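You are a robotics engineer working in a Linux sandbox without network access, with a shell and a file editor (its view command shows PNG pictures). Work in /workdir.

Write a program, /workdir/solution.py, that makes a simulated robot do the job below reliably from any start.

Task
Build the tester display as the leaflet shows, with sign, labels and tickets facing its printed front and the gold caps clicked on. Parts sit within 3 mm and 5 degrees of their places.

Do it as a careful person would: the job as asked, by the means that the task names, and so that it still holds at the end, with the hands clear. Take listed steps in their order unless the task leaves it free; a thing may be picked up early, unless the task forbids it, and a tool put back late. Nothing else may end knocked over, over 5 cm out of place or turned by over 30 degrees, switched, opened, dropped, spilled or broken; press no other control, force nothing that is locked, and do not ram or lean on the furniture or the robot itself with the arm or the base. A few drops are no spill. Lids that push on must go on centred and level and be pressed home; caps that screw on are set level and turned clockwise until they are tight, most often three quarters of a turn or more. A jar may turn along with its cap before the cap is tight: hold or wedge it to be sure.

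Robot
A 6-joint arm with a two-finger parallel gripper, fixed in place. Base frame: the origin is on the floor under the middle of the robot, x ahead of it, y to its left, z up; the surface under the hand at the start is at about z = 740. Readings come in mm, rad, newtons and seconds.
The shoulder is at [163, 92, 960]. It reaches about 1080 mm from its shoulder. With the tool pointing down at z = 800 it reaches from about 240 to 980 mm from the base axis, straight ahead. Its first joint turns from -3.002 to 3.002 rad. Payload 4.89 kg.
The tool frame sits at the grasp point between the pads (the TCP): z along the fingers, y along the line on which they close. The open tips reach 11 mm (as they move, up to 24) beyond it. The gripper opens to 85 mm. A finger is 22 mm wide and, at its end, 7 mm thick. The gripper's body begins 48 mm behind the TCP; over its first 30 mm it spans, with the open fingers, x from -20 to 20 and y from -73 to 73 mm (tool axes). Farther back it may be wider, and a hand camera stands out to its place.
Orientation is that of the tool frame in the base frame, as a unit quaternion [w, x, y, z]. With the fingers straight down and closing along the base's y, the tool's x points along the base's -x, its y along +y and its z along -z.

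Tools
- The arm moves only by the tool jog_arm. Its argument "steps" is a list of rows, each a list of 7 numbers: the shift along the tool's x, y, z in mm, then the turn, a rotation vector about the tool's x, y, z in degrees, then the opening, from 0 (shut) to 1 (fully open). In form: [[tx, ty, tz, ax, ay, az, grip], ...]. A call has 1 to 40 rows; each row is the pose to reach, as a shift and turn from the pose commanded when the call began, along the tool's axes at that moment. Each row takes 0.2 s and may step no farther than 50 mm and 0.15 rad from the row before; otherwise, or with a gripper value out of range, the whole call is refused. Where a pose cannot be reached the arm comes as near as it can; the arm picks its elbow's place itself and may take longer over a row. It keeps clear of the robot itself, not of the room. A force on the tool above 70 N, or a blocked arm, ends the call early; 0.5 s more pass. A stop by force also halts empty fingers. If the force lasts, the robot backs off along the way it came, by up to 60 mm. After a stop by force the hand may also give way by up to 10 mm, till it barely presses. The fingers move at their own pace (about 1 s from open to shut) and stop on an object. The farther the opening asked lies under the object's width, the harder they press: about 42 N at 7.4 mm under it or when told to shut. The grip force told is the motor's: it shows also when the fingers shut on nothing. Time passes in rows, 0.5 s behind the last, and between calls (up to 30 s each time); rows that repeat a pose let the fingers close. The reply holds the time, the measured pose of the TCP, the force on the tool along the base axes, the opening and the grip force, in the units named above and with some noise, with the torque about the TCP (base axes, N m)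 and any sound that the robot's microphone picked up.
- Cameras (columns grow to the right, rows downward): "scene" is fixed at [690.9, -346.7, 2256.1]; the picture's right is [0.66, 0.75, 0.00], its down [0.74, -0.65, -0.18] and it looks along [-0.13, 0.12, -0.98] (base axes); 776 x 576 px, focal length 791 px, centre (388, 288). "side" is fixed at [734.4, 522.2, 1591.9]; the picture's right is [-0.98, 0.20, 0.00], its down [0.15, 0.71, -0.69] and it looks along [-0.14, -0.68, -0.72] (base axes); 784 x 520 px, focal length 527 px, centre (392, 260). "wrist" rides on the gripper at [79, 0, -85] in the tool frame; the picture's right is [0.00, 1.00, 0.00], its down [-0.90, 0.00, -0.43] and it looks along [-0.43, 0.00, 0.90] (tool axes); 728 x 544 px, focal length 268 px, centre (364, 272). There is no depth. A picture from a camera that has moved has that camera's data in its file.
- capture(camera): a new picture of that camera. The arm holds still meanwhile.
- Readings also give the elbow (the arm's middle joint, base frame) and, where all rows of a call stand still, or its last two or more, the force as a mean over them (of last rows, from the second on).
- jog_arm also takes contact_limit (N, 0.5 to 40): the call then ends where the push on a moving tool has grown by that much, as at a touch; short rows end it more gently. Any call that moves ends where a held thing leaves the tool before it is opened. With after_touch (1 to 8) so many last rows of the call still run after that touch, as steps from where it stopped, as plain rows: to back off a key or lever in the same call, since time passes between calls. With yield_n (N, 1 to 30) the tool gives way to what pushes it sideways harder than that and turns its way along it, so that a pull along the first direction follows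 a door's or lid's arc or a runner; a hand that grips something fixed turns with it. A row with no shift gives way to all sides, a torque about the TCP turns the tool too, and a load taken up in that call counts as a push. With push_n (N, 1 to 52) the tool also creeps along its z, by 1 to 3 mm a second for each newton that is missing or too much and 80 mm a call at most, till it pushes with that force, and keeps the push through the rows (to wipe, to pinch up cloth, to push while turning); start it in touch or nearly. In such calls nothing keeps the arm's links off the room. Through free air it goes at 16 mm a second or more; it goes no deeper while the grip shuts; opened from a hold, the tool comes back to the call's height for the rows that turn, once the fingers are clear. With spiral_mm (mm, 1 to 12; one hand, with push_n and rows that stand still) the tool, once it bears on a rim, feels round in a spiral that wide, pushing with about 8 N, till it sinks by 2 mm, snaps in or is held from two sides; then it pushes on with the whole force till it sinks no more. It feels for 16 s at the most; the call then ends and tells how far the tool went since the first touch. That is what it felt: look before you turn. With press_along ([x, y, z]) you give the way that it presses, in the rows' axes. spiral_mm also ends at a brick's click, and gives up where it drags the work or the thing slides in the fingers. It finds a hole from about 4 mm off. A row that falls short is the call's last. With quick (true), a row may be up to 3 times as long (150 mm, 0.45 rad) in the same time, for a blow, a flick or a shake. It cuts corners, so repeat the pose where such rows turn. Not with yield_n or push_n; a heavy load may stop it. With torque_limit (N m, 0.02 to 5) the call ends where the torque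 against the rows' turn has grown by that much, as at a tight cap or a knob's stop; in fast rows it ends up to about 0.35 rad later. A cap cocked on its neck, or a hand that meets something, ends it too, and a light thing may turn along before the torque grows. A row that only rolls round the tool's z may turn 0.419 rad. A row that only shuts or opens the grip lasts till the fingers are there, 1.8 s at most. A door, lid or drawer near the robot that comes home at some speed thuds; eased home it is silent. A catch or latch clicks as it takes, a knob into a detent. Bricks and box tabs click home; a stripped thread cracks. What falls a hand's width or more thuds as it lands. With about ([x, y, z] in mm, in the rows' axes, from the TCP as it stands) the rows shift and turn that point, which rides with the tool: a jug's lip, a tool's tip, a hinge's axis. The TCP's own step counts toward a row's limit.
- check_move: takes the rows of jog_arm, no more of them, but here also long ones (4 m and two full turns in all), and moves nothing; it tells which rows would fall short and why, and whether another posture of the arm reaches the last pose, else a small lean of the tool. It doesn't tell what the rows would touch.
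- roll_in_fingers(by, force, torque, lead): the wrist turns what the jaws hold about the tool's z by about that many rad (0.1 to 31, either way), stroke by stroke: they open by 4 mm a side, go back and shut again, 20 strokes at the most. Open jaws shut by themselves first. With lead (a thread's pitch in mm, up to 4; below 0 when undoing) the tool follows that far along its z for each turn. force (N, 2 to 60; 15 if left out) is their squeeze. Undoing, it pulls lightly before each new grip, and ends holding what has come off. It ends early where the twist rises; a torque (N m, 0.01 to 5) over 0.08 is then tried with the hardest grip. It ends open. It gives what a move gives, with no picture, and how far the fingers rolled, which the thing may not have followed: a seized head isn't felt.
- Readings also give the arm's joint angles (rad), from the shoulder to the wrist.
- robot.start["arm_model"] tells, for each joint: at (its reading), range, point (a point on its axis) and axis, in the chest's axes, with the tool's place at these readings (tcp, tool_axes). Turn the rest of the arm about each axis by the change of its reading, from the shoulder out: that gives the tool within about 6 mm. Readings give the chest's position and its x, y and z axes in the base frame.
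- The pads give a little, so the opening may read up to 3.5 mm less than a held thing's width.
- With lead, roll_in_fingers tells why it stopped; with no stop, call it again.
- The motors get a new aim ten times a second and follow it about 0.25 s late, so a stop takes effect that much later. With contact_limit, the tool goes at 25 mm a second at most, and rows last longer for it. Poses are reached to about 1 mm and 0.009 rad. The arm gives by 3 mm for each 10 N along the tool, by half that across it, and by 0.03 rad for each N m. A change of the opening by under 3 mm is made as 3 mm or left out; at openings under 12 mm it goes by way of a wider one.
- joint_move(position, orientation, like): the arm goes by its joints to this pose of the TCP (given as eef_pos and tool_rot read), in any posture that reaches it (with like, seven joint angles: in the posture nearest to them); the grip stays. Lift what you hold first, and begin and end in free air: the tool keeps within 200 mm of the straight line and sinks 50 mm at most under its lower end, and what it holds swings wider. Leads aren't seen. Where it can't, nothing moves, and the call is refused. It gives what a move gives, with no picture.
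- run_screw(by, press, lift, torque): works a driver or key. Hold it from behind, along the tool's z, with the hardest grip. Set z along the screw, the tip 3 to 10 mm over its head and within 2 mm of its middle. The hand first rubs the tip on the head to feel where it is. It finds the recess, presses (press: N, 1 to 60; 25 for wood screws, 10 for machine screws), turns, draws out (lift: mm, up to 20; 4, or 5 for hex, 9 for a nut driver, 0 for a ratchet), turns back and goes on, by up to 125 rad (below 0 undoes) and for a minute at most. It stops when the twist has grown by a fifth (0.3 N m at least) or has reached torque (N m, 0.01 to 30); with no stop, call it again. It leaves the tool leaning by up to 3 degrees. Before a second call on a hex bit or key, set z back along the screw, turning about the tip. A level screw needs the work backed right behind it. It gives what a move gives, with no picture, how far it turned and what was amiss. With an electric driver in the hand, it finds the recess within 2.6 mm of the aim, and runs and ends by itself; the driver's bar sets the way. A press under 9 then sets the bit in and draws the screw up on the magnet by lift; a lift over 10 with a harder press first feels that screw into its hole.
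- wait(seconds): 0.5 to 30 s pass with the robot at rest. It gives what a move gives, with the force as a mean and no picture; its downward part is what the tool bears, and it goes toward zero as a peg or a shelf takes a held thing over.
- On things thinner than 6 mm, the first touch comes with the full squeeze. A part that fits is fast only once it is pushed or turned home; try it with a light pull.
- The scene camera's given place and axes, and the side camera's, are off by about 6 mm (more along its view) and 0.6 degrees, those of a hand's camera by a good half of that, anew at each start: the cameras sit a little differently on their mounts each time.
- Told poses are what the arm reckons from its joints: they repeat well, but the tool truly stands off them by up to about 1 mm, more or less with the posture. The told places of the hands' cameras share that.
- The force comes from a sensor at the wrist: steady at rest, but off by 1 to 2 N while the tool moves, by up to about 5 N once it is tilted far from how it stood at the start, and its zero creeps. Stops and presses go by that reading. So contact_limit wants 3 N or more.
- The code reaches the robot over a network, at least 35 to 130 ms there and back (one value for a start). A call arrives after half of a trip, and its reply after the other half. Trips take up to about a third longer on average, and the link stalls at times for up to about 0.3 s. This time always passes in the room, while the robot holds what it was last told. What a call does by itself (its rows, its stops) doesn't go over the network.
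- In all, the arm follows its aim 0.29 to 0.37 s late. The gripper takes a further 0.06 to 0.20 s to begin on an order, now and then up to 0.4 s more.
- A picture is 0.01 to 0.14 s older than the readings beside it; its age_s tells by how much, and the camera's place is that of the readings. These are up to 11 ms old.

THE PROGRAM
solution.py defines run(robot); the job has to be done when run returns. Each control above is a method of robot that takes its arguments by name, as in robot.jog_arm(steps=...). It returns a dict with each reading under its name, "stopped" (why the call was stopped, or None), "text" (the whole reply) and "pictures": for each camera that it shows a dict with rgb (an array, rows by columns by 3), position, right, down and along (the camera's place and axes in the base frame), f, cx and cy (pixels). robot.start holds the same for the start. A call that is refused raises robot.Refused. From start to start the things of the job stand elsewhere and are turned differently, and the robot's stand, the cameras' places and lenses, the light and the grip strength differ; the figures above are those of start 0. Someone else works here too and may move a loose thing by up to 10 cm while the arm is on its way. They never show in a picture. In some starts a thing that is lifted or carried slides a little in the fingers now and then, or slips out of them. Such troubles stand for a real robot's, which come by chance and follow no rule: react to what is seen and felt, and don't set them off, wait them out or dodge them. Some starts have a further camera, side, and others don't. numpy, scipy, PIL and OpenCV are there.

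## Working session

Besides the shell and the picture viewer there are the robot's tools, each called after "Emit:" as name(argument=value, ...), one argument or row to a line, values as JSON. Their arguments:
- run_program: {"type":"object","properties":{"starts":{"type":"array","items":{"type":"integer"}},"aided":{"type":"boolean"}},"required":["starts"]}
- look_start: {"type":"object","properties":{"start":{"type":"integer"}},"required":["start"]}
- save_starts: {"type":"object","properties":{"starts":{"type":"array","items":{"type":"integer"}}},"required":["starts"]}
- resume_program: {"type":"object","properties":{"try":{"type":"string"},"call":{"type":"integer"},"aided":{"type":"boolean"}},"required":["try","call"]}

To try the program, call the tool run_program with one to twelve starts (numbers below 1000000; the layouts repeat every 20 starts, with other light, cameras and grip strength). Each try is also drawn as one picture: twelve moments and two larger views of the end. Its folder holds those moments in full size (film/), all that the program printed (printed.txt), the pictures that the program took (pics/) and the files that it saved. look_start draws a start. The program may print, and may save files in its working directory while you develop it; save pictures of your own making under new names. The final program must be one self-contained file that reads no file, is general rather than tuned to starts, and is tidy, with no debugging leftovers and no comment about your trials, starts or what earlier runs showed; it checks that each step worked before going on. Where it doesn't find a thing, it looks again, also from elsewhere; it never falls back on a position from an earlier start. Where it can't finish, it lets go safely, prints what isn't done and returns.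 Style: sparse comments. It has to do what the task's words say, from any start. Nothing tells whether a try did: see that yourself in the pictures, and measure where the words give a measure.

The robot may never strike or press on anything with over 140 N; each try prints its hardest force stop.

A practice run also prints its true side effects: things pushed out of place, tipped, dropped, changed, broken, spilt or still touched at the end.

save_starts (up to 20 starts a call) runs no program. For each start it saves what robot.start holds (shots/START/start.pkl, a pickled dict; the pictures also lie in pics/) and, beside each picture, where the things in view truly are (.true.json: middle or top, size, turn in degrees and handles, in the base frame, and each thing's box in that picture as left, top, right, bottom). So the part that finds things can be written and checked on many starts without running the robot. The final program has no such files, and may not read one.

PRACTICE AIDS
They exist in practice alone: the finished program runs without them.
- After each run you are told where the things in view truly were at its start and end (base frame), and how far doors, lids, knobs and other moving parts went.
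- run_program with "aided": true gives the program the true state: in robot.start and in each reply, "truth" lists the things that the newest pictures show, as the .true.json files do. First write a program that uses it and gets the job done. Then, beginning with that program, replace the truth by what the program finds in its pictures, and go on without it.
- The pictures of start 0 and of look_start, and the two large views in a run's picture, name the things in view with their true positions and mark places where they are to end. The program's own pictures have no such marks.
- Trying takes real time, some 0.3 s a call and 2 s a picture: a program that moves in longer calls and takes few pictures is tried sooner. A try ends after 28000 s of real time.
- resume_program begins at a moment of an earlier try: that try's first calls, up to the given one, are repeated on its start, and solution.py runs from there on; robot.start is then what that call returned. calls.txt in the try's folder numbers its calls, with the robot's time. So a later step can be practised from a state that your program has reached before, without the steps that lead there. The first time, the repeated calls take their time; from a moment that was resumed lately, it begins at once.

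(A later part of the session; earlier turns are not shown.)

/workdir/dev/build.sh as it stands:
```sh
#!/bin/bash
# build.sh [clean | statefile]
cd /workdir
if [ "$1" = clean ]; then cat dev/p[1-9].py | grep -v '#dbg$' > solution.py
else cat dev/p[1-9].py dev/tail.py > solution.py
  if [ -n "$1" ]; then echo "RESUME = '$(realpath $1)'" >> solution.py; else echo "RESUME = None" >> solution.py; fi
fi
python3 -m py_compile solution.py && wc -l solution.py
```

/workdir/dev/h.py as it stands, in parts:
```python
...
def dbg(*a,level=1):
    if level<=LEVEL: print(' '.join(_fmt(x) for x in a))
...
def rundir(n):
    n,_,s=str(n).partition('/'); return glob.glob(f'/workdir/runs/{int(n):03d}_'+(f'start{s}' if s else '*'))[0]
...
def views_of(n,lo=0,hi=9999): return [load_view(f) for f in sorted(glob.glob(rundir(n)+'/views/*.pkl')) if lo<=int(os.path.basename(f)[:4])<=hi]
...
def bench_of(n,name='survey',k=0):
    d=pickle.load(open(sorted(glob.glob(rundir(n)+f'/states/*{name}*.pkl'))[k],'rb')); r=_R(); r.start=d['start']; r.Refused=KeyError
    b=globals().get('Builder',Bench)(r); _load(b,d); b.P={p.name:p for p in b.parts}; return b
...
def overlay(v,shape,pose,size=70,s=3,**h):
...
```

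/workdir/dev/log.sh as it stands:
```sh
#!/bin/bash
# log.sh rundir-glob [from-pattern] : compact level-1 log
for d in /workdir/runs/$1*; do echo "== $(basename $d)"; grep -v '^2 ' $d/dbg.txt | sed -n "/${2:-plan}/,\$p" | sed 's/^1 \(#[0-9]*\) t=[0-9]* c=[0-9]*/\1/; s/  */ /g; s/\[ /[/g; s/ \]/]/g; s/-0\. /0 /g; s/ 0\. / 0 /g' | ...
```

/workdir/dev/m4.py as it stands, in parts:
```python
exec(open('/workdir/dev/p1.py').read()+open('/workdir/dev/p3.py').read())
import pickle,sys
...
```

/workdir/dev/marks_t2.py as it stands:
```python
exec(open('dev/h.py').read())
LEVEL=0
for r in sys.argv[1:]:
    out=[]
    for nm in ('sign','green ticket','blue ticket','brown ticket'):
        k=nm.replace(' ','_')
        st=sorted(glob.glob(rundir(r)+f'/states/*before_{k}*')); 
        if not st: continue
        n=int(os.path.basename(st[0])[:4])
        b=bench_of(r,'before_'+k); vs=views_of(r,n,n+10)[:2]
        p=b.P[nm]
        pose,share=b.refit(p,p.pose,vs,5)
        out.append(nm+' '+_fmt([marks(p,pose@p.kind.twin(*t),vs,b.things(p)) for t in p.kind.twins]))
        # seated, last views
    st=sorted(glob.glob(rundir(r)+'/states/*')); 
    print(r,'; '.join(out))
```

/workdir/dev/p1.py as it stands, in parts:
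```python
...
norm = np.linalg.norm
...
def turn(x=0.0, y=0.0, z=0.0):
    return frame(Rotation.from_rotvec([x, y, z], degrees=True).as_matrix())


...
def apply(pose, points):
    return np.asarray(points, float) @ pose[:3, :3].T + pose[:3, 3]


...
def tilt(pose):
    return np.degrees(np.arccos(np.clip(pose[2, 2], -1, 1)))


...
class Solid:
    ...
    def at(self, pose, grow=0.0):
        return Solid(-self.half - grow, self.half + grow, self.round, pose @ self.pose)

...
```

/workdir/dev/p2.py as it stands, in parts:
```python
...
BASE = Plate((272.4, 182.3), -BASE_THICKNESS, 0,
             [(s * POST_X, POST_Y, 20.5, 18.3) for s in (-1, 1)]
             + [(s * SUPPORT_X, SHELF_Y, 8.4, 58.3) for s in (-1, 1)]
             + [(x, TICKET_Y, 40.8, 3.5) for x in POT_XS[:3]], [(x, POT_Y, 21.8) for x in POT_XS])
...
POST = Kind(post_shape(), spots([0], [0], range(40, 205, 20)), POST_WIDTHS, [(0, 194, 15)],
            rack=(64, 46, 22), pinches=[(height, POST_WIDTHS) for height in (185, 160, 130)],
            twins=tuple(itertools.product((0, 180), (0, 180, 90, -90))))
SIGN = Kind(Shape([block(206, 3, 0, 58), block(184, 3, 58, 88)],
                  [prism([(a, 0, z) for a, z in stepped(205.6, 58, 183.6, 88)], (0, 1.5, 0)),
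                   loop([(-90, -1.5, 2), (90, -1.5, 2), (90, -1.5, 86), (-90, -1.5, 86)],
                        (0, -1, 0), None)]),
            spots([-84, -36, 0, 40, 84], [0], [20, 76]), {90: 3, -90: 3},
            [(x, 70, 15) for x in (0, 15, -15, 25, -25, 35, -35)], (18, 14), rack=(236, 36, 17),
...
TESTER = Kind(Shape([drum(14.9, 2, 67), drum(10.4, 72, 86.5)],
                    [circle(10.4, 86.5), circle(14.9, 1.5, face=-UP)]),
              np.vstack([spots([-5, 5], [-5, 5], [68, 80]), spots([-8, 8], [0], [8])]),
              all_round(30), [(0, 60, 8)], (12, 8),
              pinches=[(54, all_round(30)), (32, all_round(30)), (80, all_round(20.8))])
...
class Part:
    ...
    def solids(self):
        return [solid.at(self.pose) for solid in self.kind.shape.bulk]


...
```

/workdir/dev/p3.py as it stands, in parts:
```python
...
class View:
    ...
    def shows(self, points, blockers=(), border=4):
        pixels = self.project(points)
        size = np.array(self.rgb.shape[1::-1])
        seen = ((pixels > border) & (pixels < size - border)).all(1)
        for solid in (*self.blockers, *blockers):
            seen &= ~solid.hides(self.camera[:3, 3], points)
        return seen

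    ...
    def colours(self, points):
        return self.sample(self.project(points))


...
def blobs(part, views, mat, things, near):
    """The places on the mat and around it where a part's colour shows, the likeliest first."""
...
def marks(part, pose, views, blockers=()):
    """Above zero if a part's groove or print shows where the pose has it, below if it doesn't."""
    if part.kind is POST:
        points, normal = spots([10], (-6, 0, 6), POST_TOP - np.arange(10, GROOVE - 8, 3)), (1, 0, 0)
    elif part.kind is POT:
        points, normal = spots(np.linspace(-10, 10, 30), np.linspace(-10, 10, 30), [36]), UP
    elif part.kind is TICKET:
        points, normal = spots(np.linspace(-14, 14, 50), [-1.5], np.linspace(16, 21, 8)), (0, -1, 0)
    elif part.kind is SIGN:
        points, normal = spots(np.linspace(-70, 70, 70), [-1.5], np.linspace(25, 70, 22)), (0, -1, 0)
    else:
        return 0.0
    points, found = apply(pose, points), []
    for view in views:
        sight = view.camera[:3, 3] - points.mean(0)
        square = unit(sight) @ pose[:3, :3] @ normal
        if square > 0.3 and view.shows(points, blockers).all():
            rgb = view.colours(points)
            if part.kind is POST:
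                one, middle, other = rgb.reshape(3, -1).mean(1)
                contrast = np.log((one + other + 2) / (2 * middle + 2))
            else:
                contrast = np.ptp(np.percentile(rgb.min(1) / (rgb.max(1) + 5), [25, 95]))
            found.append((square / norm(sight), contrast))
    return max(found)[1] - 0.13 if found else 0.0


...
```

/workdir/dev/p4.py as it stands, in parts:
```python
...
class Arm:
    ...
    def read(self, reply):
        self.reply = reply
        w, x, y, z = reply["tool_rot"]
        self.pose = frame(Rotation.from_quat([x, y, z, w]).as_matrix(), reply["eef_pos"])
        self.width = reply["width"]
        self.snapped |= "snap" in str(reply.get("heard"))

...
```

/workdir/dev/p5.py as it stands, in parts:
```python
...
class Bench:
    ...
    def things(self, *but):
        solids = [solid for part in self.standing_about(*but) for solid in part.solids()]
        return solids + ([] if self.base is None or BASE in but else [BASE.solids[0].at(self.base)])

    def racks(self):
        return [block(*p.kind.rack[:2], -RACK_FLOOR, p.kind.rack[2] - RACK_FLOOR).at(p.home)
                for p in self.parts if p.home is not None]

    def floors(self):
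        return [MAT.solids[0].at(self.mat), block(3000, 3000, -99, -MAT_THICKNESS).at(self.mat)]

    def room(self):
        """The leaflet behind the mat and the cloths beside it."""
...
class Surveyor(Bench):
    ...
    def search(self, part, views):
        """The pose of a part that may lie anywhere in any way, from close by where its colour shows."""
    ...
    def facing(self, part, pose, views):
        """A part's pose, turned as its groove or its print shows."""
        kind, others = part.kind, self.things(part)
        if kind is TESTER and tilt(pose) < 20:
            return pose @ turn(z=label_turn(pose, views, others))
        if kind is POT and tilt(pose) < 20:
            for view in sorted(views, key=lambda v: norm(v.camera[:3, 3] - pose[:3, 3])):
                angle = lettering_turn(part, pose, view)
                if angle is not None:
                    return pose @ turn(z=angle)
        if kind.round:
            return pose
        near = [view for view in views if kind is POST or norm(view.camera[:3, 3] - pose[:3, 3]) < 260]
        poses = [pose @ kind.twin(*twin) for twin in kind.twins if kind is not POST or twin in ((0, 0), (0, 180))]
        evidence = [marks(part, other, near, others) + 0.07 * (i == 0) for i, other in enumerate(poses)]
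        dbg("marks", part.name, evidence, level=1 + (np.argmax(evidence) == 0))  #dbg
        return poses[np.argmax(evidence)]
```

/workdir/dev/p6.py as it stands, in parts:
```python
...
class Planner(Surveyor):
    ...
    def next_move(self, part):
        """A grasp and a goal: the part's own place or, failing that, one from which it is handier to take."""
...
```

View /tmp/a.png

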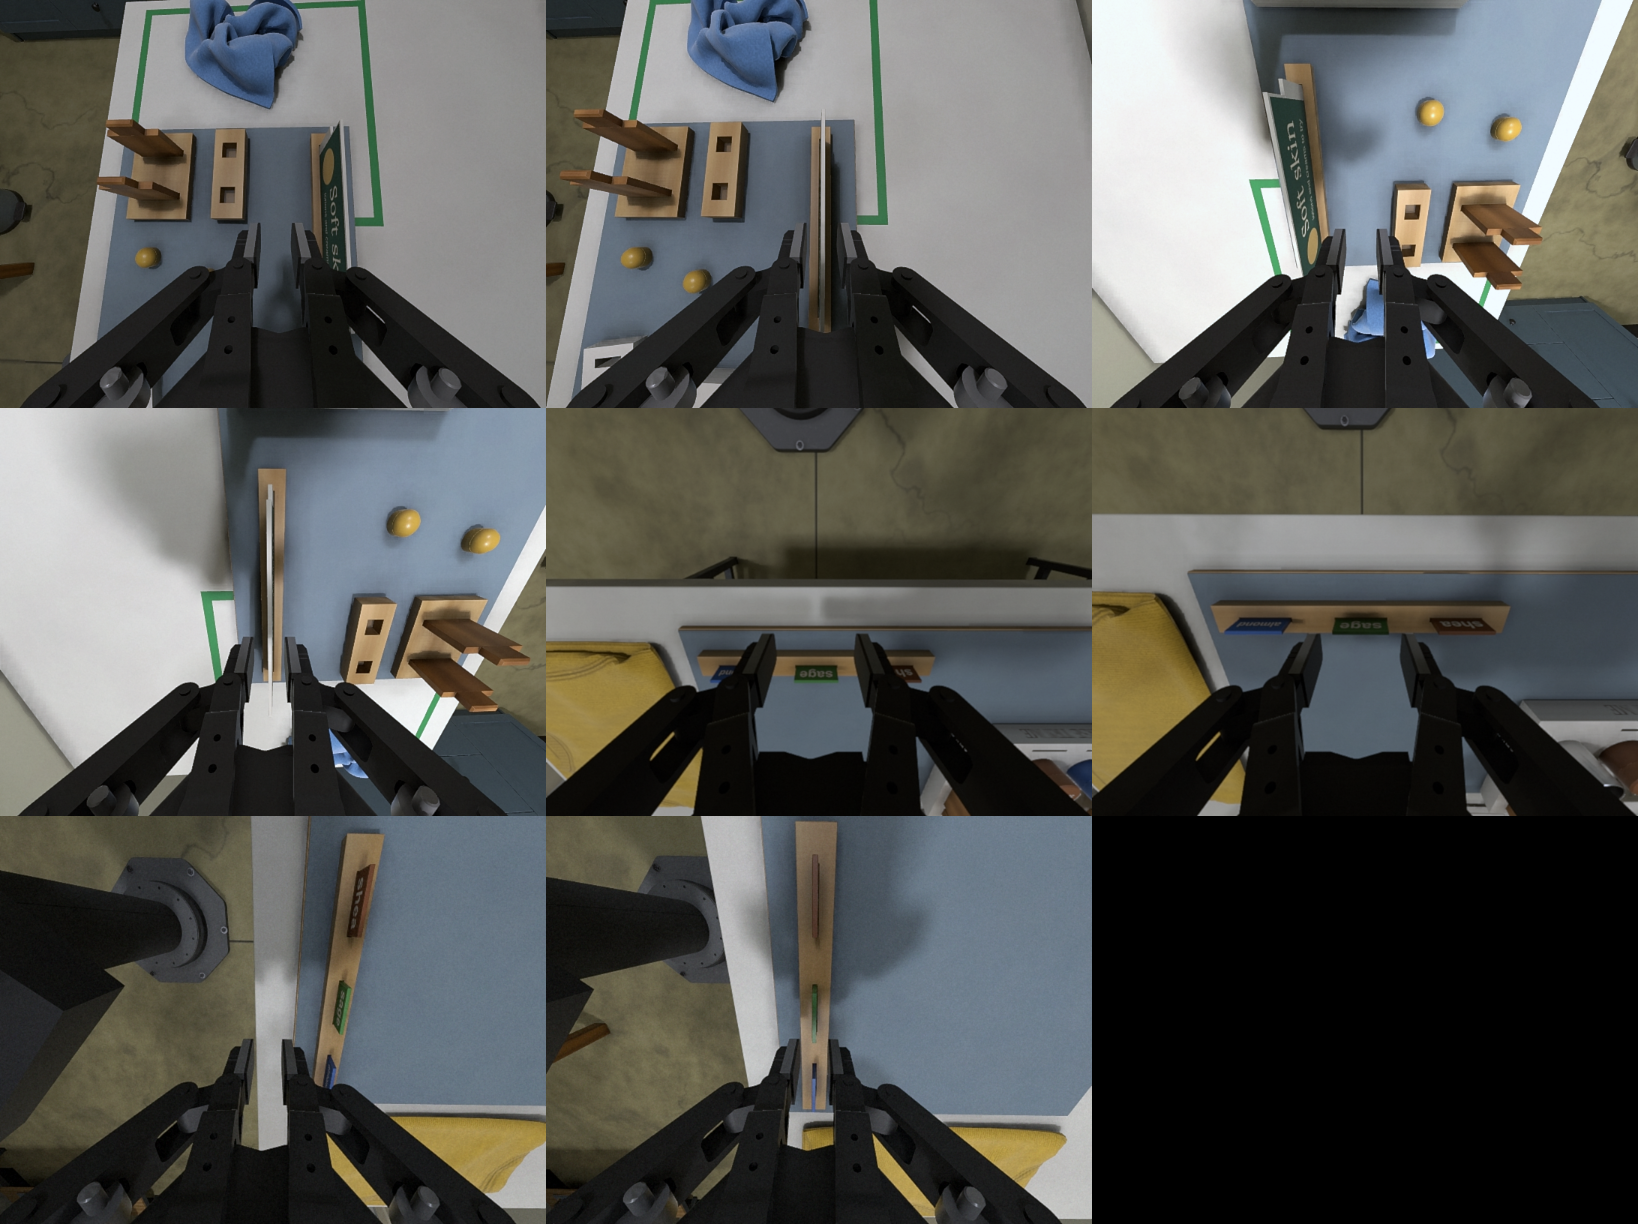

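```bash
cd /workdir && python3 - <<'E'
s=open('dev/p3.py').read()
s=s.replace("""        if square > 0.3 and view.shows(points, blockers).all():
            rgb = view.colours(points)
""","""        seen = view.shows(points, blockers)
        if square > 0.3 and seen.mean() > (0.5 if part.kind is SIGN else 0.999):
            rgb = view.colours(points[seen])
""")
open('dev/p3.py','w').write(s)
s=open('dev/p5.py').read()
a=s.index("        if kind.round:\n            return pose\n        near =")
s=s[:a]+'''        if kind.round:
            return pose
        near = [view for view in views if kind is POST or norm(view.camera[:3, 3] - pose[:3, 3]) < 260]
        front, back = (marks(part, pose @ turn(z=spin), near, others) for spin in (0, 180))
        dbg("marks", part.name, front, back, level=1 + (front > back - 0.02))  #dbg
        return pose @ turn(z=180) if back > front + 0.09 else pose


'''
open('dev/p5.py','w').write(s)
E
python3 dev/marks_t2.py 17/9 17/10 17/11 17/13 17/15 17/22 17/28 17/21 15/1 15/2 15/3 | cut -c1-40
cat > dev/search_t.py <<'E'
exec(open('dev/h.py').read())
LEVEL=2
r='17/21'
print([os.path.basename(f) for f in sorted(glob.glob(rundir(r)+'/states/*'))][-6:])
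b=bench_of(r,'before_teal_tester'); vs=views_of(r,245,265); print([v.n for v in vs])
for p in b.parts: print(p.name,p.done,end='; ')
p=b.P['teal tester']; p.last_seen=p.pose[:3,3]; p.pose=None
hiding = b.floors() + b.room() + [BASE.solids[0].at(b.base)]
hiding += [solid.at(np.eye(4), 2) for solid in b.things(p, BASE) + b.racks()]
t=time.time(); B=blobs(p,vs[:7],b.mat,hiding,p.last_seen); print(time.time()-t, B[:3])
b.look_round=lambda m,d: vs
t=time.time(); pose,sh=b.search(p,vs[:7]); print(time.time()-t, apply(pose,TESTER.shape.middle), tilt(pose), sh)
mont_=np.vstack([np.hstack([overlay(v,TESTER.shape,pose,50,4) for v in vs[i:i+4]]) for i in (0,4)])
cv2.imwrite('/tmp/a.png',mont_[...,::-1])
E
python3 dev/search_t.py
```

```text
17/9 sign [0.00 0.00]; green ticket [0.1
17/10 sign [0.00 0.00]; green ticket [0.
17/11 sign [0.00 0.00]; green ticket [0.
17/13 sign [0.00 0.00]; green ticket [0.
17/15 sign [0.17 0.00]; green ticket [0.
17/22 sign [0.00 0.00]; green ticket [0.
17/28 sign [0.00 0.00]; green ticket [-0
17/21 sign [0.00 0.00]; green ticket [0.
15/1 sign [0.00 0.00]; green ticket [-0.
15/2 sign [0.00 0.00]
15/3 sign [0.00 0.00]; green ticket [0.0
['0400_before_green_ticket.pkl', '0417_inspected_green_ticket.pkl', '0423_before_blue_ticket.pkl', '0436_inspected_blue_ticket.pkl', '0451_before_brown_ticket.pkl', '0463_inspected_brown_ticket.pkl']
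[245, 249, 251, 253, 255, 257, 259, 261, 265]
left post True; right post True; sign True; left cap True; right cap True; left support True; right support True; shelf True; pink tester True; teal tester False; orange tester False; purple tester False; green pot False; blue pot False; brown pot False; steel cup False; green ticket False; blue ticket False; brown ticket False; blobs [[0.87 [157.  14.  18.]]]
0.38315916061401367 [array([ 500.57, -361.56,  766.66])]
blobs [[0.87 [157.  14.  18.]]]
  likely 0.67 91.58
  likely 0.66 95.15
  likely 0.65 87.45
  likely 0.64 89.00
  likely 0.63 86.97
  likely 0.63 85.09
  likely 0.62 90.27
  likely 0.62 86.36
  fit [0 0] 90.81 0.84 0.84
  fit [0 0] 90.72 0.83 0.83
  fit [0 0] 90.77 0.84 0.84
  fit [0 0] 90.66 0.82 0.82
  fit [0 0] 90.76 0.85 0.85
  fit [0 0] 81.08 0.58 0.58
  fit [0 0] 85.39 0.54 0.54
  fit [0 0] 83.78 0.54 0.54
searched teal tester [157.04  10.02  15.06] 90.76 0.85
13.430383205413818 [ 497.38 -358.69  763.64] 90.75588252889 0.8481953290870489
```

View /tmp/a.png

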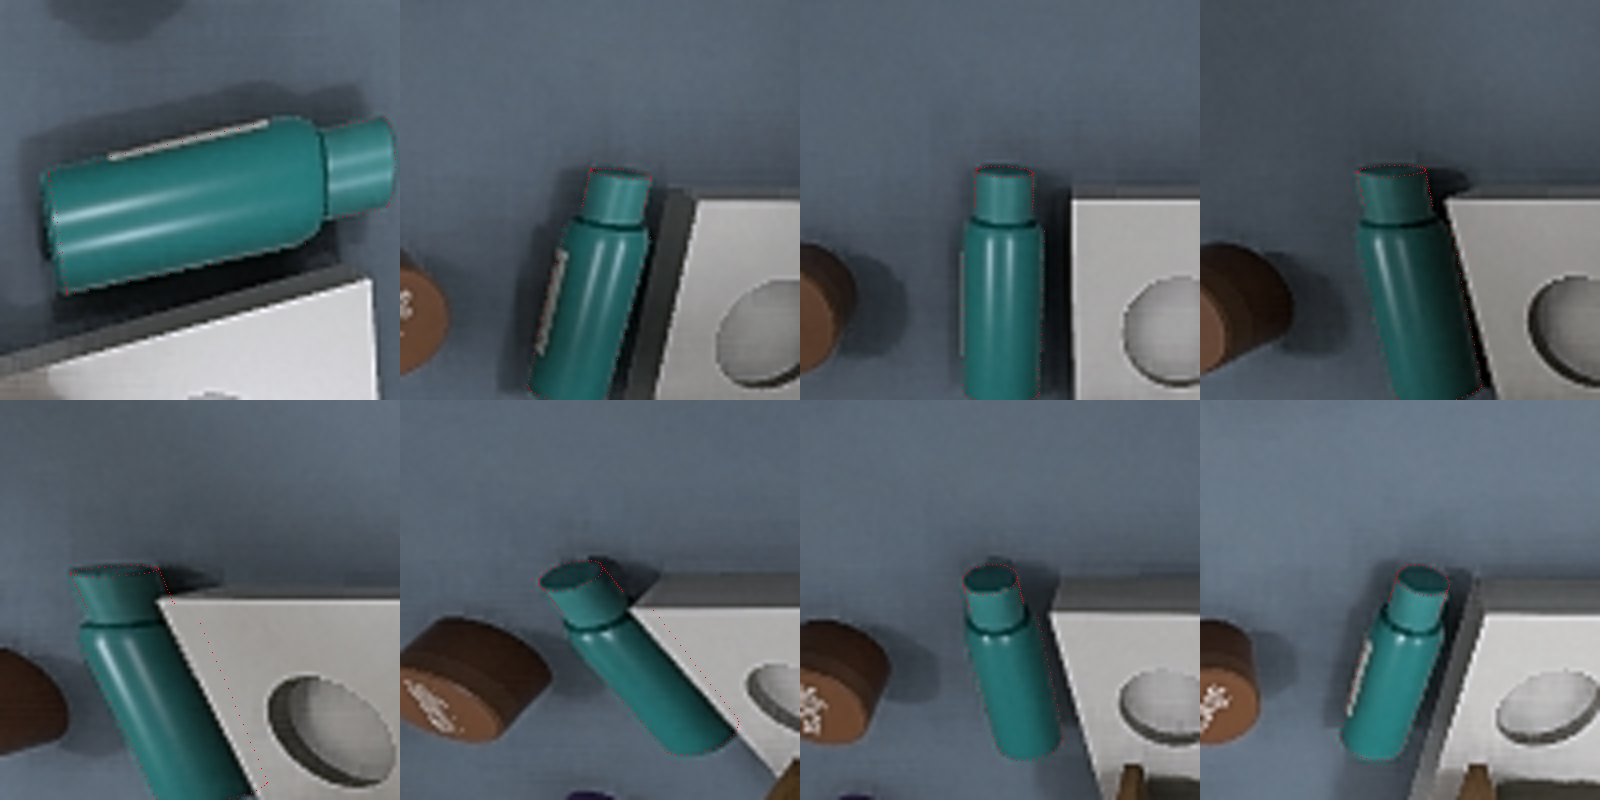

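```bash
cd /workdir && cat >> dev/search_t.py <<'E'
LEVEL=1
p.pose=pose
t=time.time(); f=b.next_move(p); print(time.time()-t)
E
python3 dev/search_t.py | tail -3; W=150 dev/log.sh 015_start0 "TROUBLE" | head -30;  W=150 dev/log.sh 015_start7 "TROUBLE" | head -30
```

```text
13.061734676361084 [ 497.38 -358.69  763.64] 90.75588252889 0.8481953290870489
plan teal tester width 20.80 slants 52.37 45.00 yaw 50.00 goal None [ 100. -100.   -0.   -0.   -0.  -30.] 26.68
1.5012714862823486
== 015_start0
#168 TROUBLE a move stopped (stopped in row 9: the held thing left the tool; the commanded pose is now the measured one) 0.00
#185 plate 0.90 [39.05 -68.31 -0.12 0 0 0.74] 1.00
#185 plate 0.89 [39.05 -68.31 -0.12 0 0. -179.26] 1.00
#185 plate 0.78 [39.05 -68.31 -0.12 0 0. -179.26] 1.00
#185 plate 0.77 [39.05 -68.31 -0.12 0 0 0.74] 1.00
#185 located shelf [39.05 -68.31 -0.12 0 0 0.74] 1.00
#185 located pink tester [329.87 118.45 0.38 0 0 6.] 0.94
#185 located teal tester [199.92 118.82 0.34 0 0 -14.] 0.94
#185 located orange tester [394.91 118.06 0.3 0 0 15.] 0.95
#185 located purple tester [264.77 118.41 0.5 0 0 -10.] 0.93
#185 located right support None 0.42
#185 lettering -13.56 -14.06 0.37 104.38
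#185 located green pot [337.09 -42.55 0.07 0 0 165.94] 0.88
#185 lettering 33.45 33.45 -0.06 88.79
#185 located blue pot [363.35 184.07 -4.82 -3.16 -15.52 -145.75] 0.92
#185 lettering 27.31 29.31 -0.20 115.04
#185 located brown pot [337.48 42.45 0.03 0 0. -150.69] 0.89
#185 located green ticket [298.84 -126.25 4.24 0 0 0.05] 0.84
#185 located blue ticket [373.62 -126.73 4.25 0 0 0.28] 0.85
#185 located brown ticket [223.96 -126.09 4.04 0 0. -0.23] 0.88
#185 located steel cup [232.27 -20.96 0.76 0 0 0.] 0.71
#186 plan green pot [0 0 0 0] 0.83
#190 hover [0.53 -0.23 0.16 0 0 -0.] 0.77 [0.77]
#190 lettering 4.53 0.53 -0.24 101.19
#190 facing 0.53
#200 gripped 38.70 [-0.20 0.30 3.10] [-0.53 0.64 -1.49 0.1 -0.06 -0.18]
#204 in hand [0.14 0.06 0.32 -0.01 -0.05 0.] 0.31 wide [-2.87 -0.06 4.96 -0.06 -7.58 -0.] 0.70 38.70
#204 SLID
#204 lettering 3.35 1.35 1.24 50.79
== 015_start7
#167 TROUBLE a move stopped (stopped in row 14: the held thing left the tool; the commanded pose is now the measured one) 0.00
#184 plate 0.78 [45.01 -147.44 -0.41 0 0. -175.31] 1.00
#184 plate 0.77 [45.01 -147.44 -0.41 0 0 4.69] 1.00
#184 plate 0.77 [45.01 -147.44 -0.41 0 0 4.69] 1.00
#184 plate 0.76 [45.01 -147.44 -0.41 0 0. -175.31] 1.00
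#184 located shelf [45.01 -147.44 -0.41 0 0. -175.31] 1.00
#184 located pink tester [331.25 110.73 0.69 0 0 4.] 0.92
#184 located teal tester [218.22 99.78 0.27 0 0. -83.] 0.84
#184 located orange tester [396.45 109.85 0.59 0 0 14.] 0.91
#184 located purple tester [266.22 111.82 0.53 0 0 -12.] 0.90
#184 located right support None 0.42
#184 lettering 35.24 35.24 0.25 81.43
#184 located green pot [329.08 32.05 0.11 0 0. -144.76] 0.86
#184 lettering 67.06 67.06 0.08 63.38
#184 located blue pot [214.17 42.89 0.41 0 0 67.06] 0.82
#184 lettering 39.44 40.94 0.15 100.86
#184 located brown pot [314.29 -65.81 0.22 0 0 40.94] 0.89
#184 located green ticket [297.25 -133.47 4.35 0 0. -0.41] 0.82
#184 located blue ticket [372.21 -134.83 4.29 0 0. -0.21] 0.75
#184 located brown ticket [222.38 -132.28 4.18 0 0. -0.6] 0.81
#184 located steel cup [218.83 -51.15 0.62 0 0 0.] 0.68
#185 plan green pot [0 0 0 0] 0.72
#188 hover [-0.08 0.18 0.1 0 0 -0.] 0.88 [0.88]
#188 lettering -1.24 -0.74 -0.18 70.90
#188 facing -0.74
#198 gripped 39.10 [-0.30 1.70 3.50] [-0.5 0.34 -0.7 -0.23 0.02 -0.19]
#202 in hand [0.15 -0.07 0.2 0 -0.01 -0.] 0.23 wide [-0.24 -0.05 1.48 -0.01 -3.61 -0.] 0.54 38.10
#202 SLID
#202 lettering 0.36 -0.64 1.39 36.44
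```

```bash
cd /workdir && dev/build.sh
```

```text
2052 solution.py
```

Emit:
run_program(
  starts=[14,18,21,28,0,7],
  aided=true,
)

```text
start 14: the program ran to its end; ended at 843 s after 534 calls; force stops 0; side effects: none; picture: runs/018_start14/film.png
truly, at the start (base frame, mm): shelf support middle [892.0, 107.0, 796.0], turned -135.0 degrees; grooved post middle [960.0, 40.0, 862.0], turned -135.0 degrees; shelf support middle [850.0, 65.0, 796.0], turned -135.0 degrees; grooved post middle [917.0, -2.0, 862.0], turned -135.0 degrees; display shelf middle [602.0, -161.0, 758.0], turned -133.0 degrees; header sign middle [979.0, -113.0, 797.0], turned -135.0 degrees; pink tester middle [508.0, -561.0, 793.0], turned 125.0 degrees; teal tester middle [617.0, -465.0, 793.0], turned -147.0 degrees; orange tester middle [479.0, -603.0, 793.0], turned -120.0 degrees; purple tester middle [571.0, -511.0, 793.0], turned -141.0 degrees; green cream pot middle [371.0, -418.0, 767.0], turned 135.0 degrees; green name ticket middle [373.0, -363.0, 767.0], turned -135.0 degrees; blue cream pot middle [542.0, -405.0, 767.0], turned -131.0 degrees; blue name ticket middle [320.0, -416.0, 767.0], turned -135.0 degrees; brown cream pot middle [507.0, -470.0, 767.0], turned 44.0 degrees; brown name ticket middle [426.0, -310.0, 767.0], turned -135.0 degrees
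truly, at the end (base frame, mm): shelf support middle [822.0, -214.0, 800.0], turned -135.0 degrees; grooved post middle [849.0, -256.0, 866.0], turned -135.0 degrees; shelf support middle [655.0, -381.0, 800.0], turned -135.0 degrees; grooved post middle [698.0, -408.0, 866.0], turned 45.0 degrees; display shelf middle [739.0, -297.0, 832.0], turned -135.0 degrees; header sign middle [773.0, -332.0, 951.0], turned -135.0 degrees; pink tester middle [796.0, -241.0, 873.0], turned -136.0 degrees; teal tester middle [758.0, -278.0, 873.0], turned -135.0 degrees; orange tester middle [720.0, -317.0, 873.0], turned -133.0 degrees; purple tester middle [682.0, -355.0, 873.0], turned -134.0 degrees; green cream pot middle [763.0, -185.0, 785.0], turned -135.0 degrees; green name ticket middle [736.0, -159.0, 781.0], turned -135.0 degrees; blue cream pot middle [717.0, -230.0, 785.0], turned -136.0 degrees; blue name ticket middle [691.0, -204.0, 781.0], turned -135.0 degrees; brown cream pot middle [672.0, -277.0, 785.0], turned -135.0 degrees; brown name ticket middle [646.0, -250.0, 781.0], turned -135.0 degrees
The display is built.

start 18: the program ran to its end; ended at 1040 s after 447 calls; force stops 0; side effects: none; picture: runs/018_start18/film.png
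truly, at the start (base frame, mm): shelf support middle [892.0, -34.0, 796.0], turned -135.0 degrees; grooved post middle [960.0, -101.0, 862.0], turned -135.0 degrees; shelf support middle [850.0, -77.0, 796.0], turned -135.0 degrees; grooved post middle [917.0, -144.0, 862.0], turned -135.0 degrees; display shelf middle [602.0, -303.0, 758.0], turned -134.0 degrees; header sign middle [979.0, -255.0, 797.0], turned -135.0 degrees; pink tester middle [525.0, -699.0, 793.0], turned -127.0 degrees; teal tester middle [616.0, -607.0, 793.0], turned -147.0 degrees; orange tester middle [479.0, -745.0, 793.0], turned -120.0 degrees; purple tester middle [570.0, -653.0, 793.0], turned -141.0 degrees; green cream pot middle [349.0, -587.0, 767.0], turned -65.0 degrees; green name ticket middle [373.0, -504.0, 767.0], turned -135.0 degrees; blue cream pot middle [565.0, -559.0, 767.0], turned -17.0 degrees; blue name ticket middle [319.0, -557.0, 767.0], turned -135.0 degrees; brown cream pot middle [457.0, -673.0, 767.0], turned -114.0 degrees; brown name ticket middle [426.0, -451.0, 767.0], turned -135.0 degrees
truly, at the end (base frame, mm): shelf support middle [892.0, -34.0, 796.0], turned -135.0 degrees; grooved post middle [849.0, -398.0, 866.0], turned -135.0 degrees; shelf support middle [850.0, -77.0, 796.0], turned -135.0 degrees; grooved post middle [698.0, -550.0, 866.0], turned 45.0 degrees; display shelf middle [602.0, -303.0, 758.0], turned -134.0 degrees; header sign middle [901.0, -191.0, 770.0], turned -138.0 degrees; pink tester middle [525.0, -699.0, 793.0], turned -127.0 degrees; teal tester middle [616.0, -607.0, 793.0], turned -147.0 degrees; orange tester middle [479.0, -745.0, 793.0], turned -120.0 degrees; purple tester middle [570.0, -653.0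, 793.0], turned -141.0 degrees; green cream pot middle [349.0, -587.0, 767.0], turned -65.0 degrees; green name ticket middle [373.0, -504.0, 767.0], turned -135.0 degrees; blue cream pot middle [565.0, -559.0, 767.0], turned -17.0 degrees; blue name ticket middle [319.0, -557.0, 767.0], turned -135.0 degrees; brown cream pot middle [457.0, -673.0, 767.0], turned -114.0 degrees; brown name ticket middle [426.0, -451.0, 767.0], turned -135.0 degrees
At the sign: a move stopped (stopped in row 11: the held thing left the tool; the c.
At the sign: the sign isn't to be found.
At the sign: the sign isn't to be found.
At the sign: the sign isn't to be found.
At the sign: the sign isn't to be found.
At the sign: the sign isn't to be found.
At the sign: the sign isn't to be found.
At the sign: the sign isn't to be found.
At the sign: the sign isn't to be found.
At the sign: the sign isn't to be found.
At the sign: the sign isn't to be found.
At the sign: the sign isn't to be found.
At the sign: the sign isn't to be found.
At the sign: the sign isn't to be found.
Stopped: the sign can't be put in its place.
Not done: the sign is not in its place; the left cap is not in its place; the right cap is not in its place; the left support is not in its place; the right support is not in its place; the shelf is not in its place; the pink tester is not in its place; the teal tester is not in its place; the orange tester is not in its place; the purple tester is not in its place; the green pot is not in its place; the blue pot is not in its place; the brown pot is not in its place; the steel cup is not in its place; the green ticket is not in its place; the blue ticket is not in its place; the brown ticket is not in its place.

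start 21: the program ran to its end; ended at 2006 s after 1394 calls; force stops 0; side effects: none; picture: runs/018_start21/film.png
truly, at the start (base frame, mm): shelf support middle [822.0, 107.0, 796.0], turned -135.0 degrees; grooved post middle [889.0, 40.0, 862.0], turned -135.0 degrees; shelf support middle [779.0, 65.0, 796.0], turned -135.0 degrees; grooved post middle [846.0, -2.0, 862.0], turned -135.0 degrees; display shelf middle [532.0, -161.0, 758.0], turned -134.0 degrees; header sign middle [908.0, -113.0, 797.0], turned -135.0 degrees; pink tester middle [454.0, -557.0, 793.0], turned -127.0 degrees; teal tester middle [527.0, -466.0, 793.0], turned -61.0 degrees; orange tester middle [408.0, -603.0, 793.0], turned -120.0 degrees; purple tester middle [500.0, -511.0, 793.0], turned -141.0 degrees; green cream pot middle [389.0, -499.0, 767.0], turned -149.0 degrees; green name ticket middle [302.0, -363.0, 767.0], turned -135.0 degrees; blue cream pot middle [551.0, -555.0, 763.0], turned 62.0 degrees; blue name ticket middle [249.0, -416.0, 767.0], turned -135.0 degrees; brown cream pot middle [447.0, -420.0, 767.0], turned -64.0 degrees; brown name ticket middle [355.0, -310.0, 767.0], turned -135.0 degrees
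truly, at the end (base frame, mm): shelf support middle [751.0, -214.0, 800.0], turned -135.0 degrees; grooved post middle [627.0, -409.0, 866.0], turned 45.0 degrees; shelf support middle [584.0, -381.0, 800.0], turned -135.0 degrees; grooved post middle [779.0, -256.0, 866.0], turned -133.0 degrees; display shelf middle [667.0, -297.0, 832.0], turned -135.0 degrees; header sign middle [793.0, -343.0, 761.0], turned -149.0 degrees; pink tester middle [725.0, -240.0, 873.0], turned -135.0 degrees; teal tester middle [687.0, -278.0, 873.0], turned -135.0 degrees; orange tester middle [649.0, -316.0, 873.0], turned -134.0 degrees; purple tester middle [610.0, -354.0, 873.0], turned -135.0 degrees; green cream pot middle [691.0, -186.0, 785.0], turned -134.0 degrees; green name ticket middle [302.0, -363.0, 767.0], turned -135.0 degrees; blue cream pot middle [646.0, -231.0, 785.0], turned -135.0 degrees; blue name ticket middle [249.0, -416.0, 767.0], turned -135.0 degrees; brown cream pot middle [517.0, -182.0, 767.0], turned -135.0 degrees; brown name ticket middle [355.0, -310.0, 767.0], turned -135.0 degrees
At the right cap: the right cap isn't in the fingers as it should be.
The right cap hasn't clicked.
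At the right cap: a move fell short.
The right cap hasn't clicked.
At the right cap: a move fell short.
At the teal tester: a move stopped (stopped in row 7: the held thing left the tool; the co.
At the blue pot: a move stopped (stopped in row 40: the held thing left the tool; the c.
At the brown pot: the brown pot doesn't go in.
At the brown pot: the brown pot doesn't go in.
At the brown pot: the brown pot doesn't go in.
At the brown pot: the brown pot doesn't go in.
At the brown pot: the brown pot doesn't go in.
At the brown pot: the brown pot doesn't go in.
At the brown pot: the brown pot doesn't go in.
At the brown pot: the brown pot isn't where it was.
At the brown pot: the brown pot doesn't go in.
At the brown pot: the brown pot doesn't go in.
At the brown pot: the brown pot doesn't go in.
At the brown pot: the brown pot doesn't go in.
At the brown pot: the brown pot doesn't go in.
At the brown pot: the brown pot doesn't go in.
Stopped: the brown pot can't be put in its place.
Not done: the right cap hasn't clicked; the brown pot is not in its place; the steel cup is not in its place; the green ticket is not in its place; the blue ticket is not in its place; the brown ticket is not in its place.

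start 28: the program ran to its end; ended at 1106 s after 681 calls; force stops 0; side effects: none; picture: runs/018_start28/film.png
truly, at the start (base frame, mm): shelf support middle [963.0, 107.0, 796.0], turned -135.0 degrees; grooved post middle [1030.0, 40.0, 862.0], turned -135.0 degrees; shelf support middle [921.0, 65.0, 796.0], turned -135.0 degrees; grooved post middle [988.0, -2.0, 862.0], turned -135.0 degrees; display shelf middle [661.0, -190.0, 758.0], turned -144.0 degrees; header sign middle [1050.0, -113.0, 797.0], turned -135.0 degrees; pink tester middle [595.0, -557.0, 793.0], turned -127.0 degrees; teal tester middle [687.0, -465.0, 793.0], turned -147.0 degrees; orange tester middle [534.0, -602.0, 793.0], turned -153.0 degrees; purple tester middle [641.0, -511.0, 793.0], turned -141.0 degrees; green cream pot middle [470.0, -424.0, 767.0], turned -124.0 degrees; green name ticket middle [443.0, -363.0, 767.0], turned -135.0 degrees; blue cream pot middle [410.0, -478.0, 767.0], turned -104.0 degrees; blue name ticket middle [390.0, -416.0, 767.0], turned -135.0 degrees; brown cream pot middle [579.0, -421.0, 767.0], turned -33.0 degrees; brown name ticket middle [496.0, -310.0, 767.0], turned -135.0 degrees
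truly, at the end (base frame, mm): shelf support middle [892.0, -213.0, 800.0], turned -135.0 degrees; grooved post middle [769.0, -409.0, 866.0], turned 45.0 degrees; shelf support middle [725.0, -380.0, 800.0], turned -135.0 degrees; grooved post middle [920.0, -256.0, 866.0], turned -135.0 degrees; display shelf middle [809.0, -297.0, 832.0], turned -135.0 degrees; header sign middle [845.0, -333.0, 951.0], turned -135.0 degrees; pink tester middle [866.0, -240.0, 873.0], turned -134.0 degrees; teal tester middle [829.0, -277.0, 873.0], turned -134.0 degrees; orange tester middle [790.0, -316.0, 873.0], turned -135.0 degrees; purple tester middle [752.0, -354.0, 873.0], turned -136.0 degrees; green cream pot middle [833.0, -184.0, 785.0], turned -135.0 degrees; green name ticket middle [807.0, -159.0, 781.0], turned -135.0 degrees; blue cream pot middle [788.0, -231.0, 785.0], turned -135.0 degrees; blue name ticket middle [761.0, -204.0, 781.0], turned -135.0 degrees; brown cream pot middle [743.0, -275.0, 785.0], turned -135.0 degrees; brown name ticket middle [717.0, -249.0, 781.0], turned -135.0 degrees
The right cap hasn't clicked.
At the right cap: a move fell short.
The right cap hasn't clicked.
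At the right cap: a move fell short.
At the green pot: the green pot isn't where it was.
The right cap hasn't clicked.
At the right cap: a move fell short.
The right cap hasn't clicked.
At the right cap: a move fell short.
The right cap hasn't clicked.
At the right cap: a move fell short.
The right cap hasn't clicked.
At the right cap: a move fell short.
Not done: the right cap hasn't clicked.

start 0: the program ran to its end; ended at 589 s after 289 calls; force stops 0; side effects: none; picture: runs/018_start0/film.png
truly, at the start (base frame, mm): shelf support middle [786.0, 143.0, 796.0], turned -135.0 degrees; grooved post middle [853.0, 76.0, 862.0], turned -135.0 degrees; shelf support middle [744.0, 100.0, 796.0], turned -135.0 degrees; grooved post middle [811.0, 33.0, 862.0], turned -135.0 degrees; display shelf middle [491.0, -184.0, 758.0], turned -134.0 degrees; header sign middle [873.0, -78.0, 797.0], turned -135.0 degrees; pink tester middle [419.0, -522.0, 793.0], turned -127.0 degrees; teal tester middle [511.0, -430.0, 793.0], turned -147.0 degrees; orange tester middle [373.0, -568.0, 793.0], turned -120.0 degrees; purple tester middle [465.0, -476.0, 793.0], turned -141.0 degrees; green cream pot middle [299.0, -414.0, 767.0], turned 32.0 degrees; green name ticket middle [267.0, -327.0, 767.0], turned -135.0 degrees; blue cream pot middle [444.0, -594.0, 762.0], turned 81.0 degrees; blue name ticket middle [214.0, -380.0, 767.0], turned -135.0 degrees; brown cream pot middle [359.0, -474.0, 767.0], turned 76.0 degrees; brown name ticket middle [320.0, -274.0, 767.0], turned -135.0 degrees
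truly, at the end (base frame, mm): shelf support middle [786.0, 143.0, 796.0], turned -135.0 degrees; grooved post middle [853.0, 76.0, 862.0], turned -135.0 degrees; shelf support middle [744.0, 100.0, 796.0], turned -135.0 degrees; grooved post middle [805.0, -249.0, 756.0], turned -158.0 degrees; display shelf middle [491.0, -184.0, 758.0], turned -134.0 degrees; header sign middle [874.0, -79.0, 797.0], turned -135.0 degrees; pink tester middle [419.0, -522.0, 793.0], turned -127.0 degrees; teal tester middle [511.0, -430.0, 793.0], turned -147.0 degrees; orange tester middle [373.0, -568.0, 793.0], turned -120.0 degrees; purple tester middle [465.0, -476.0, 793.0], turned -141.0 degrees; green cream pot middle [299.0, -414.0, 767.0], turned 32.0 degrees; green name ticket middle [267.0, -327.0, 767.0], turned -135.0 degrees; blue cream pot middle [444.0, -594.0, 762.0], turned 81.0 degrees; blue name ticket middle [214.0, -380.0, 767.0], turned -135.0 degrees; brown cream pot middle [359.0, -474.0, 767.0], turned 76.0 degrees; brown name ticket middle [320.0, -274.0, 767.0], turned -135.0 degrees
At the left post: a move stopped (stopped in row 11: the held thing left the tool; the c.
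At the left post: the hand can't get at the left post.
At the left post: the hand can't get at the left post.
At the left post: the hand can't get at the left post.
At the left post: the hand can't get at the left post.
At the left post: the hand can't get at the left post.
At the left post: the hand can't get at the left post.
At the left post: the hand can't get at the left post.
At the left post: the hand can't get at the left post.
At the left post: the hand can't get at the left post.
At the left post: the hand can't get at the left post.
At the left post: the hand can't get at the left post.
At the left post: the hand can't get at the left post.
At the left post: the hand can't get at the left post.
Stopped: the left post can't be put in its place.
Not done: the left post is not in its place; the right post is not in its place; the sign is not in its place; the left cap is not in its place; the right cap is not in its place; the left support is not in its place; the right support is not in its place; the shelf is not in its place; the pink tester is not in its place; the teal tester is not in its place; the orange tester is not in its place; the purple tester is not in its place; the green pot is not in its place; the blue pot is not in its place; the brown pot is not in its place; the steel cup is not in its place; the green ticket is not in its place; the blue ticket is not in its place; the brown ticket is not in its place.

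start 7: the program ran to its end; ended at 2859 s after 1171 calls; force stops 0; side effects: none; picture: runs/018_start7/film.png
truly, at the start (base frame, mm): shelf support middle [822.0, 107.0, 796.0], turned -135.0 degrees; grooved post middle [889.0, 40.0, 862.0], turned -135.0 degrees; shelf support middle [779.0, 65.0, 796.0], turned -135.0 degrees; grooved post middle [846.0, -2.0, 862.0], turned -135.0 degrees; display shelf middle [467.0, -172.0, 758.0], turned -129.0 degrees; header sign middle [908.0, -113.0, 797.0], turned -135.0 degrees; pink tester middle [454.0, -557.0, 793.0], turned -127.0 degrees; teal tester middle [525.0, -468.0, 793.0], turned 140.0 degrees; orange tester middle [408.0, -603.0, 793.0], turned -120.0 degrees; purple tester middle [500.0, -511.0, 793.0], turned -141.0 degrees; green cream pot middle [399.0, -501.0, 767.0], turned 81.0 degrees; green name ticket middle [302.0, -363.0, 767.0], turned -135.0 degrees; blue cream pot middle [486.0, -426.0, 767.0], turned -67.0 degrees; blue name ticket middle [249.0, -416.0, 767.0], turned -135.0 degrees; brown cream pot middle [339.0, -422.0, 767.0], turned -93.0 degrees; brown name ticket middle [355.0, -310.0, 767.0], turned -135.0 degrees
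truly, at the end (base frame, mm): shelf support middle [584.0, -380.0, 800.0], turned 45.0 degrees; grooved post middle [627.0, -408.0, 866.0], turned 45.0 degrees; shelf support middle [751.0, -214.0, 800.0], turned -135.0 degrees; grooved post middle [779.0, -257.0, 866.0], turned -134.0 degrees; display shelf middle [668.0, -297.0, 832.0], turned -135.0 degrees; header sign middle [703.0, -333.0, 951.0], turned -135.0 degrees; pink tester middle [726.0, -240.0, 873.0], turned -134.0 degrees; teal tester middle [688.0, -278.0, 873.0], turned -136.0 degrees; orange tester middle [649.0, -317.0, 873.0], turned -135.0 degrees; purple tester middle [610.0, -355.0, 873.0], turned -137.0 degrees; green cream pot middle [693.0, -185.0, 785.0], turned -135.0 degrees; green name ticket middle [663.0, -156.0, 776.0], turned -133.0 degrees; blue cream pot middle [647.0, -231.0, 785.0], turned -136.0 degrees; blue name ticket middle [249.0, -416.0, 767.0], turned -135.0 degrees; brown cream pot middle [601.0, -275.0, 785.0], turned -136.0 degrees; brown name ticket middle [355.0, -310.0, 767.0], turned -135.0 degrees
At the right cap: the right cap isn't where it was.
At the right support: a move stopped (stopped in row 15: the held thing left the tool; the c.
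The green ticket isn't to be seen in its place.
At the green ticket: the green ticket isn't to be found.
At the green ticket: the green ticket isn't to be found.
At the green ticket: the green ticket isn't to be found.
At the green ticket: the green ticket isn't to be found.
At the green ticket: the green ticket isn't to be found.
At the green ticket: the green ticket isn't to be found.
At the green ticket: the green ticket isn't to be found.
At the green ticket: the green ticket isn't to be found.
At the green ticket: the green ticket isn't to be found.
At the green ticket: the green ticket isn't to be found.
At the green ticket: the green ticket isn't to be found.
At the green ticket: the green ticket isn't to be found.
Stopped: the green ticket can't be put in its place.
Not done: the green ticket is not in its place; the blue ticket is not in its place; the brown ticket is not in its place.
```

```bash
cd /workdir
W=190 dev/log.sh 018_start0 "plan" | head -50
```

```text
== 018_start0
#31 plan left post width 20 slants 0.00 0.00 yaw 0.00 goal 0 [-113. 136. 8. 0 0 -0.] 0.00
#35 hover [0.03 -0.33 -0.05 0 0. -0.31] 0.94
#35 neighbour right support 0.38
#42 gripped 20.10 [-0.10 -0.10 0.50] [-0.37 -0.09 0.13 0.06 -0.15 -0.01]
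#44 TROUBLE a move stopped (stopped in row 11: the held thing left the tool; the commanded pose is now the measured one)
#61 again sign 0.67
#61 again steel cup 0.64
#61 located left post [-384.83 -85.06 4.26 0 0 -4.09] 0.27
#61 marks left post -0.12 0.00
#61 blobs [[1.19 [-156. 154. 14.]] [0.46 [-388. -93. 65.]] [0.34 [-373. -4. 54.]] [0.34 [-328. -97. 64.]] [0.14 [382. 105. 67.]]]
#71 searched left post [-133.5 207.62 6.15] 93.83 0.60
#72 no plan left post 1
#72 no plan left post 62
#72 TROUBLE the hand can't get at the left post
#88 again sign 0.68
#88 again steel cup 0.69
#88 located left post [-384.1 -85.99 4.4 0 0 -2.52] 0.27
#88 marks left post -0.12 0.00
#88 blobs [[1.11 [-156. 155. 13.]] [0.51 [-388. -93. 64.]] [0.38 [-374. -4. 55.]] [0.35 [-328. -97. 65.]] [0.13 [382. 105. 65.]]]
#98 searched left post [-136.69 199.98 6.75] 93.87 0.83
#99 no plan left post 1
#99 no plan left post 62
#99 TROUBLE the hand can't get at the left post
#115 again sign 0.66
#115 again steel cup 0.69
#116 no plan left post 1
#116 no plan left post 62
#116 TROUBLE the hand can't get at the left post
#132 again sign 0.67
#132 again steel cup 0.69
#133 no plan left post 1
#133 no plan left post 62
#133 TROUBLE the hand can't get at the left post
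#149 again sign 0.65
#149 again steel cup 0.66
#150 no plan left post 1
#150 no plan left post 62
#150 TROUBLE the hand can't get at the left post
#166 again sign 0.62
#166 again steel cup 0.67
#167 no plan left post 1
#167 no plan left post 62
#167 TROUBLE the hand can't get at the left post
#183 again sign 0.65
#183 again steel cup 0.66
#184 no plan left post 1
#184 no plan left post 62
#184 TROUBLE the hand can't get at the left post
#200 again sign 0.66
```

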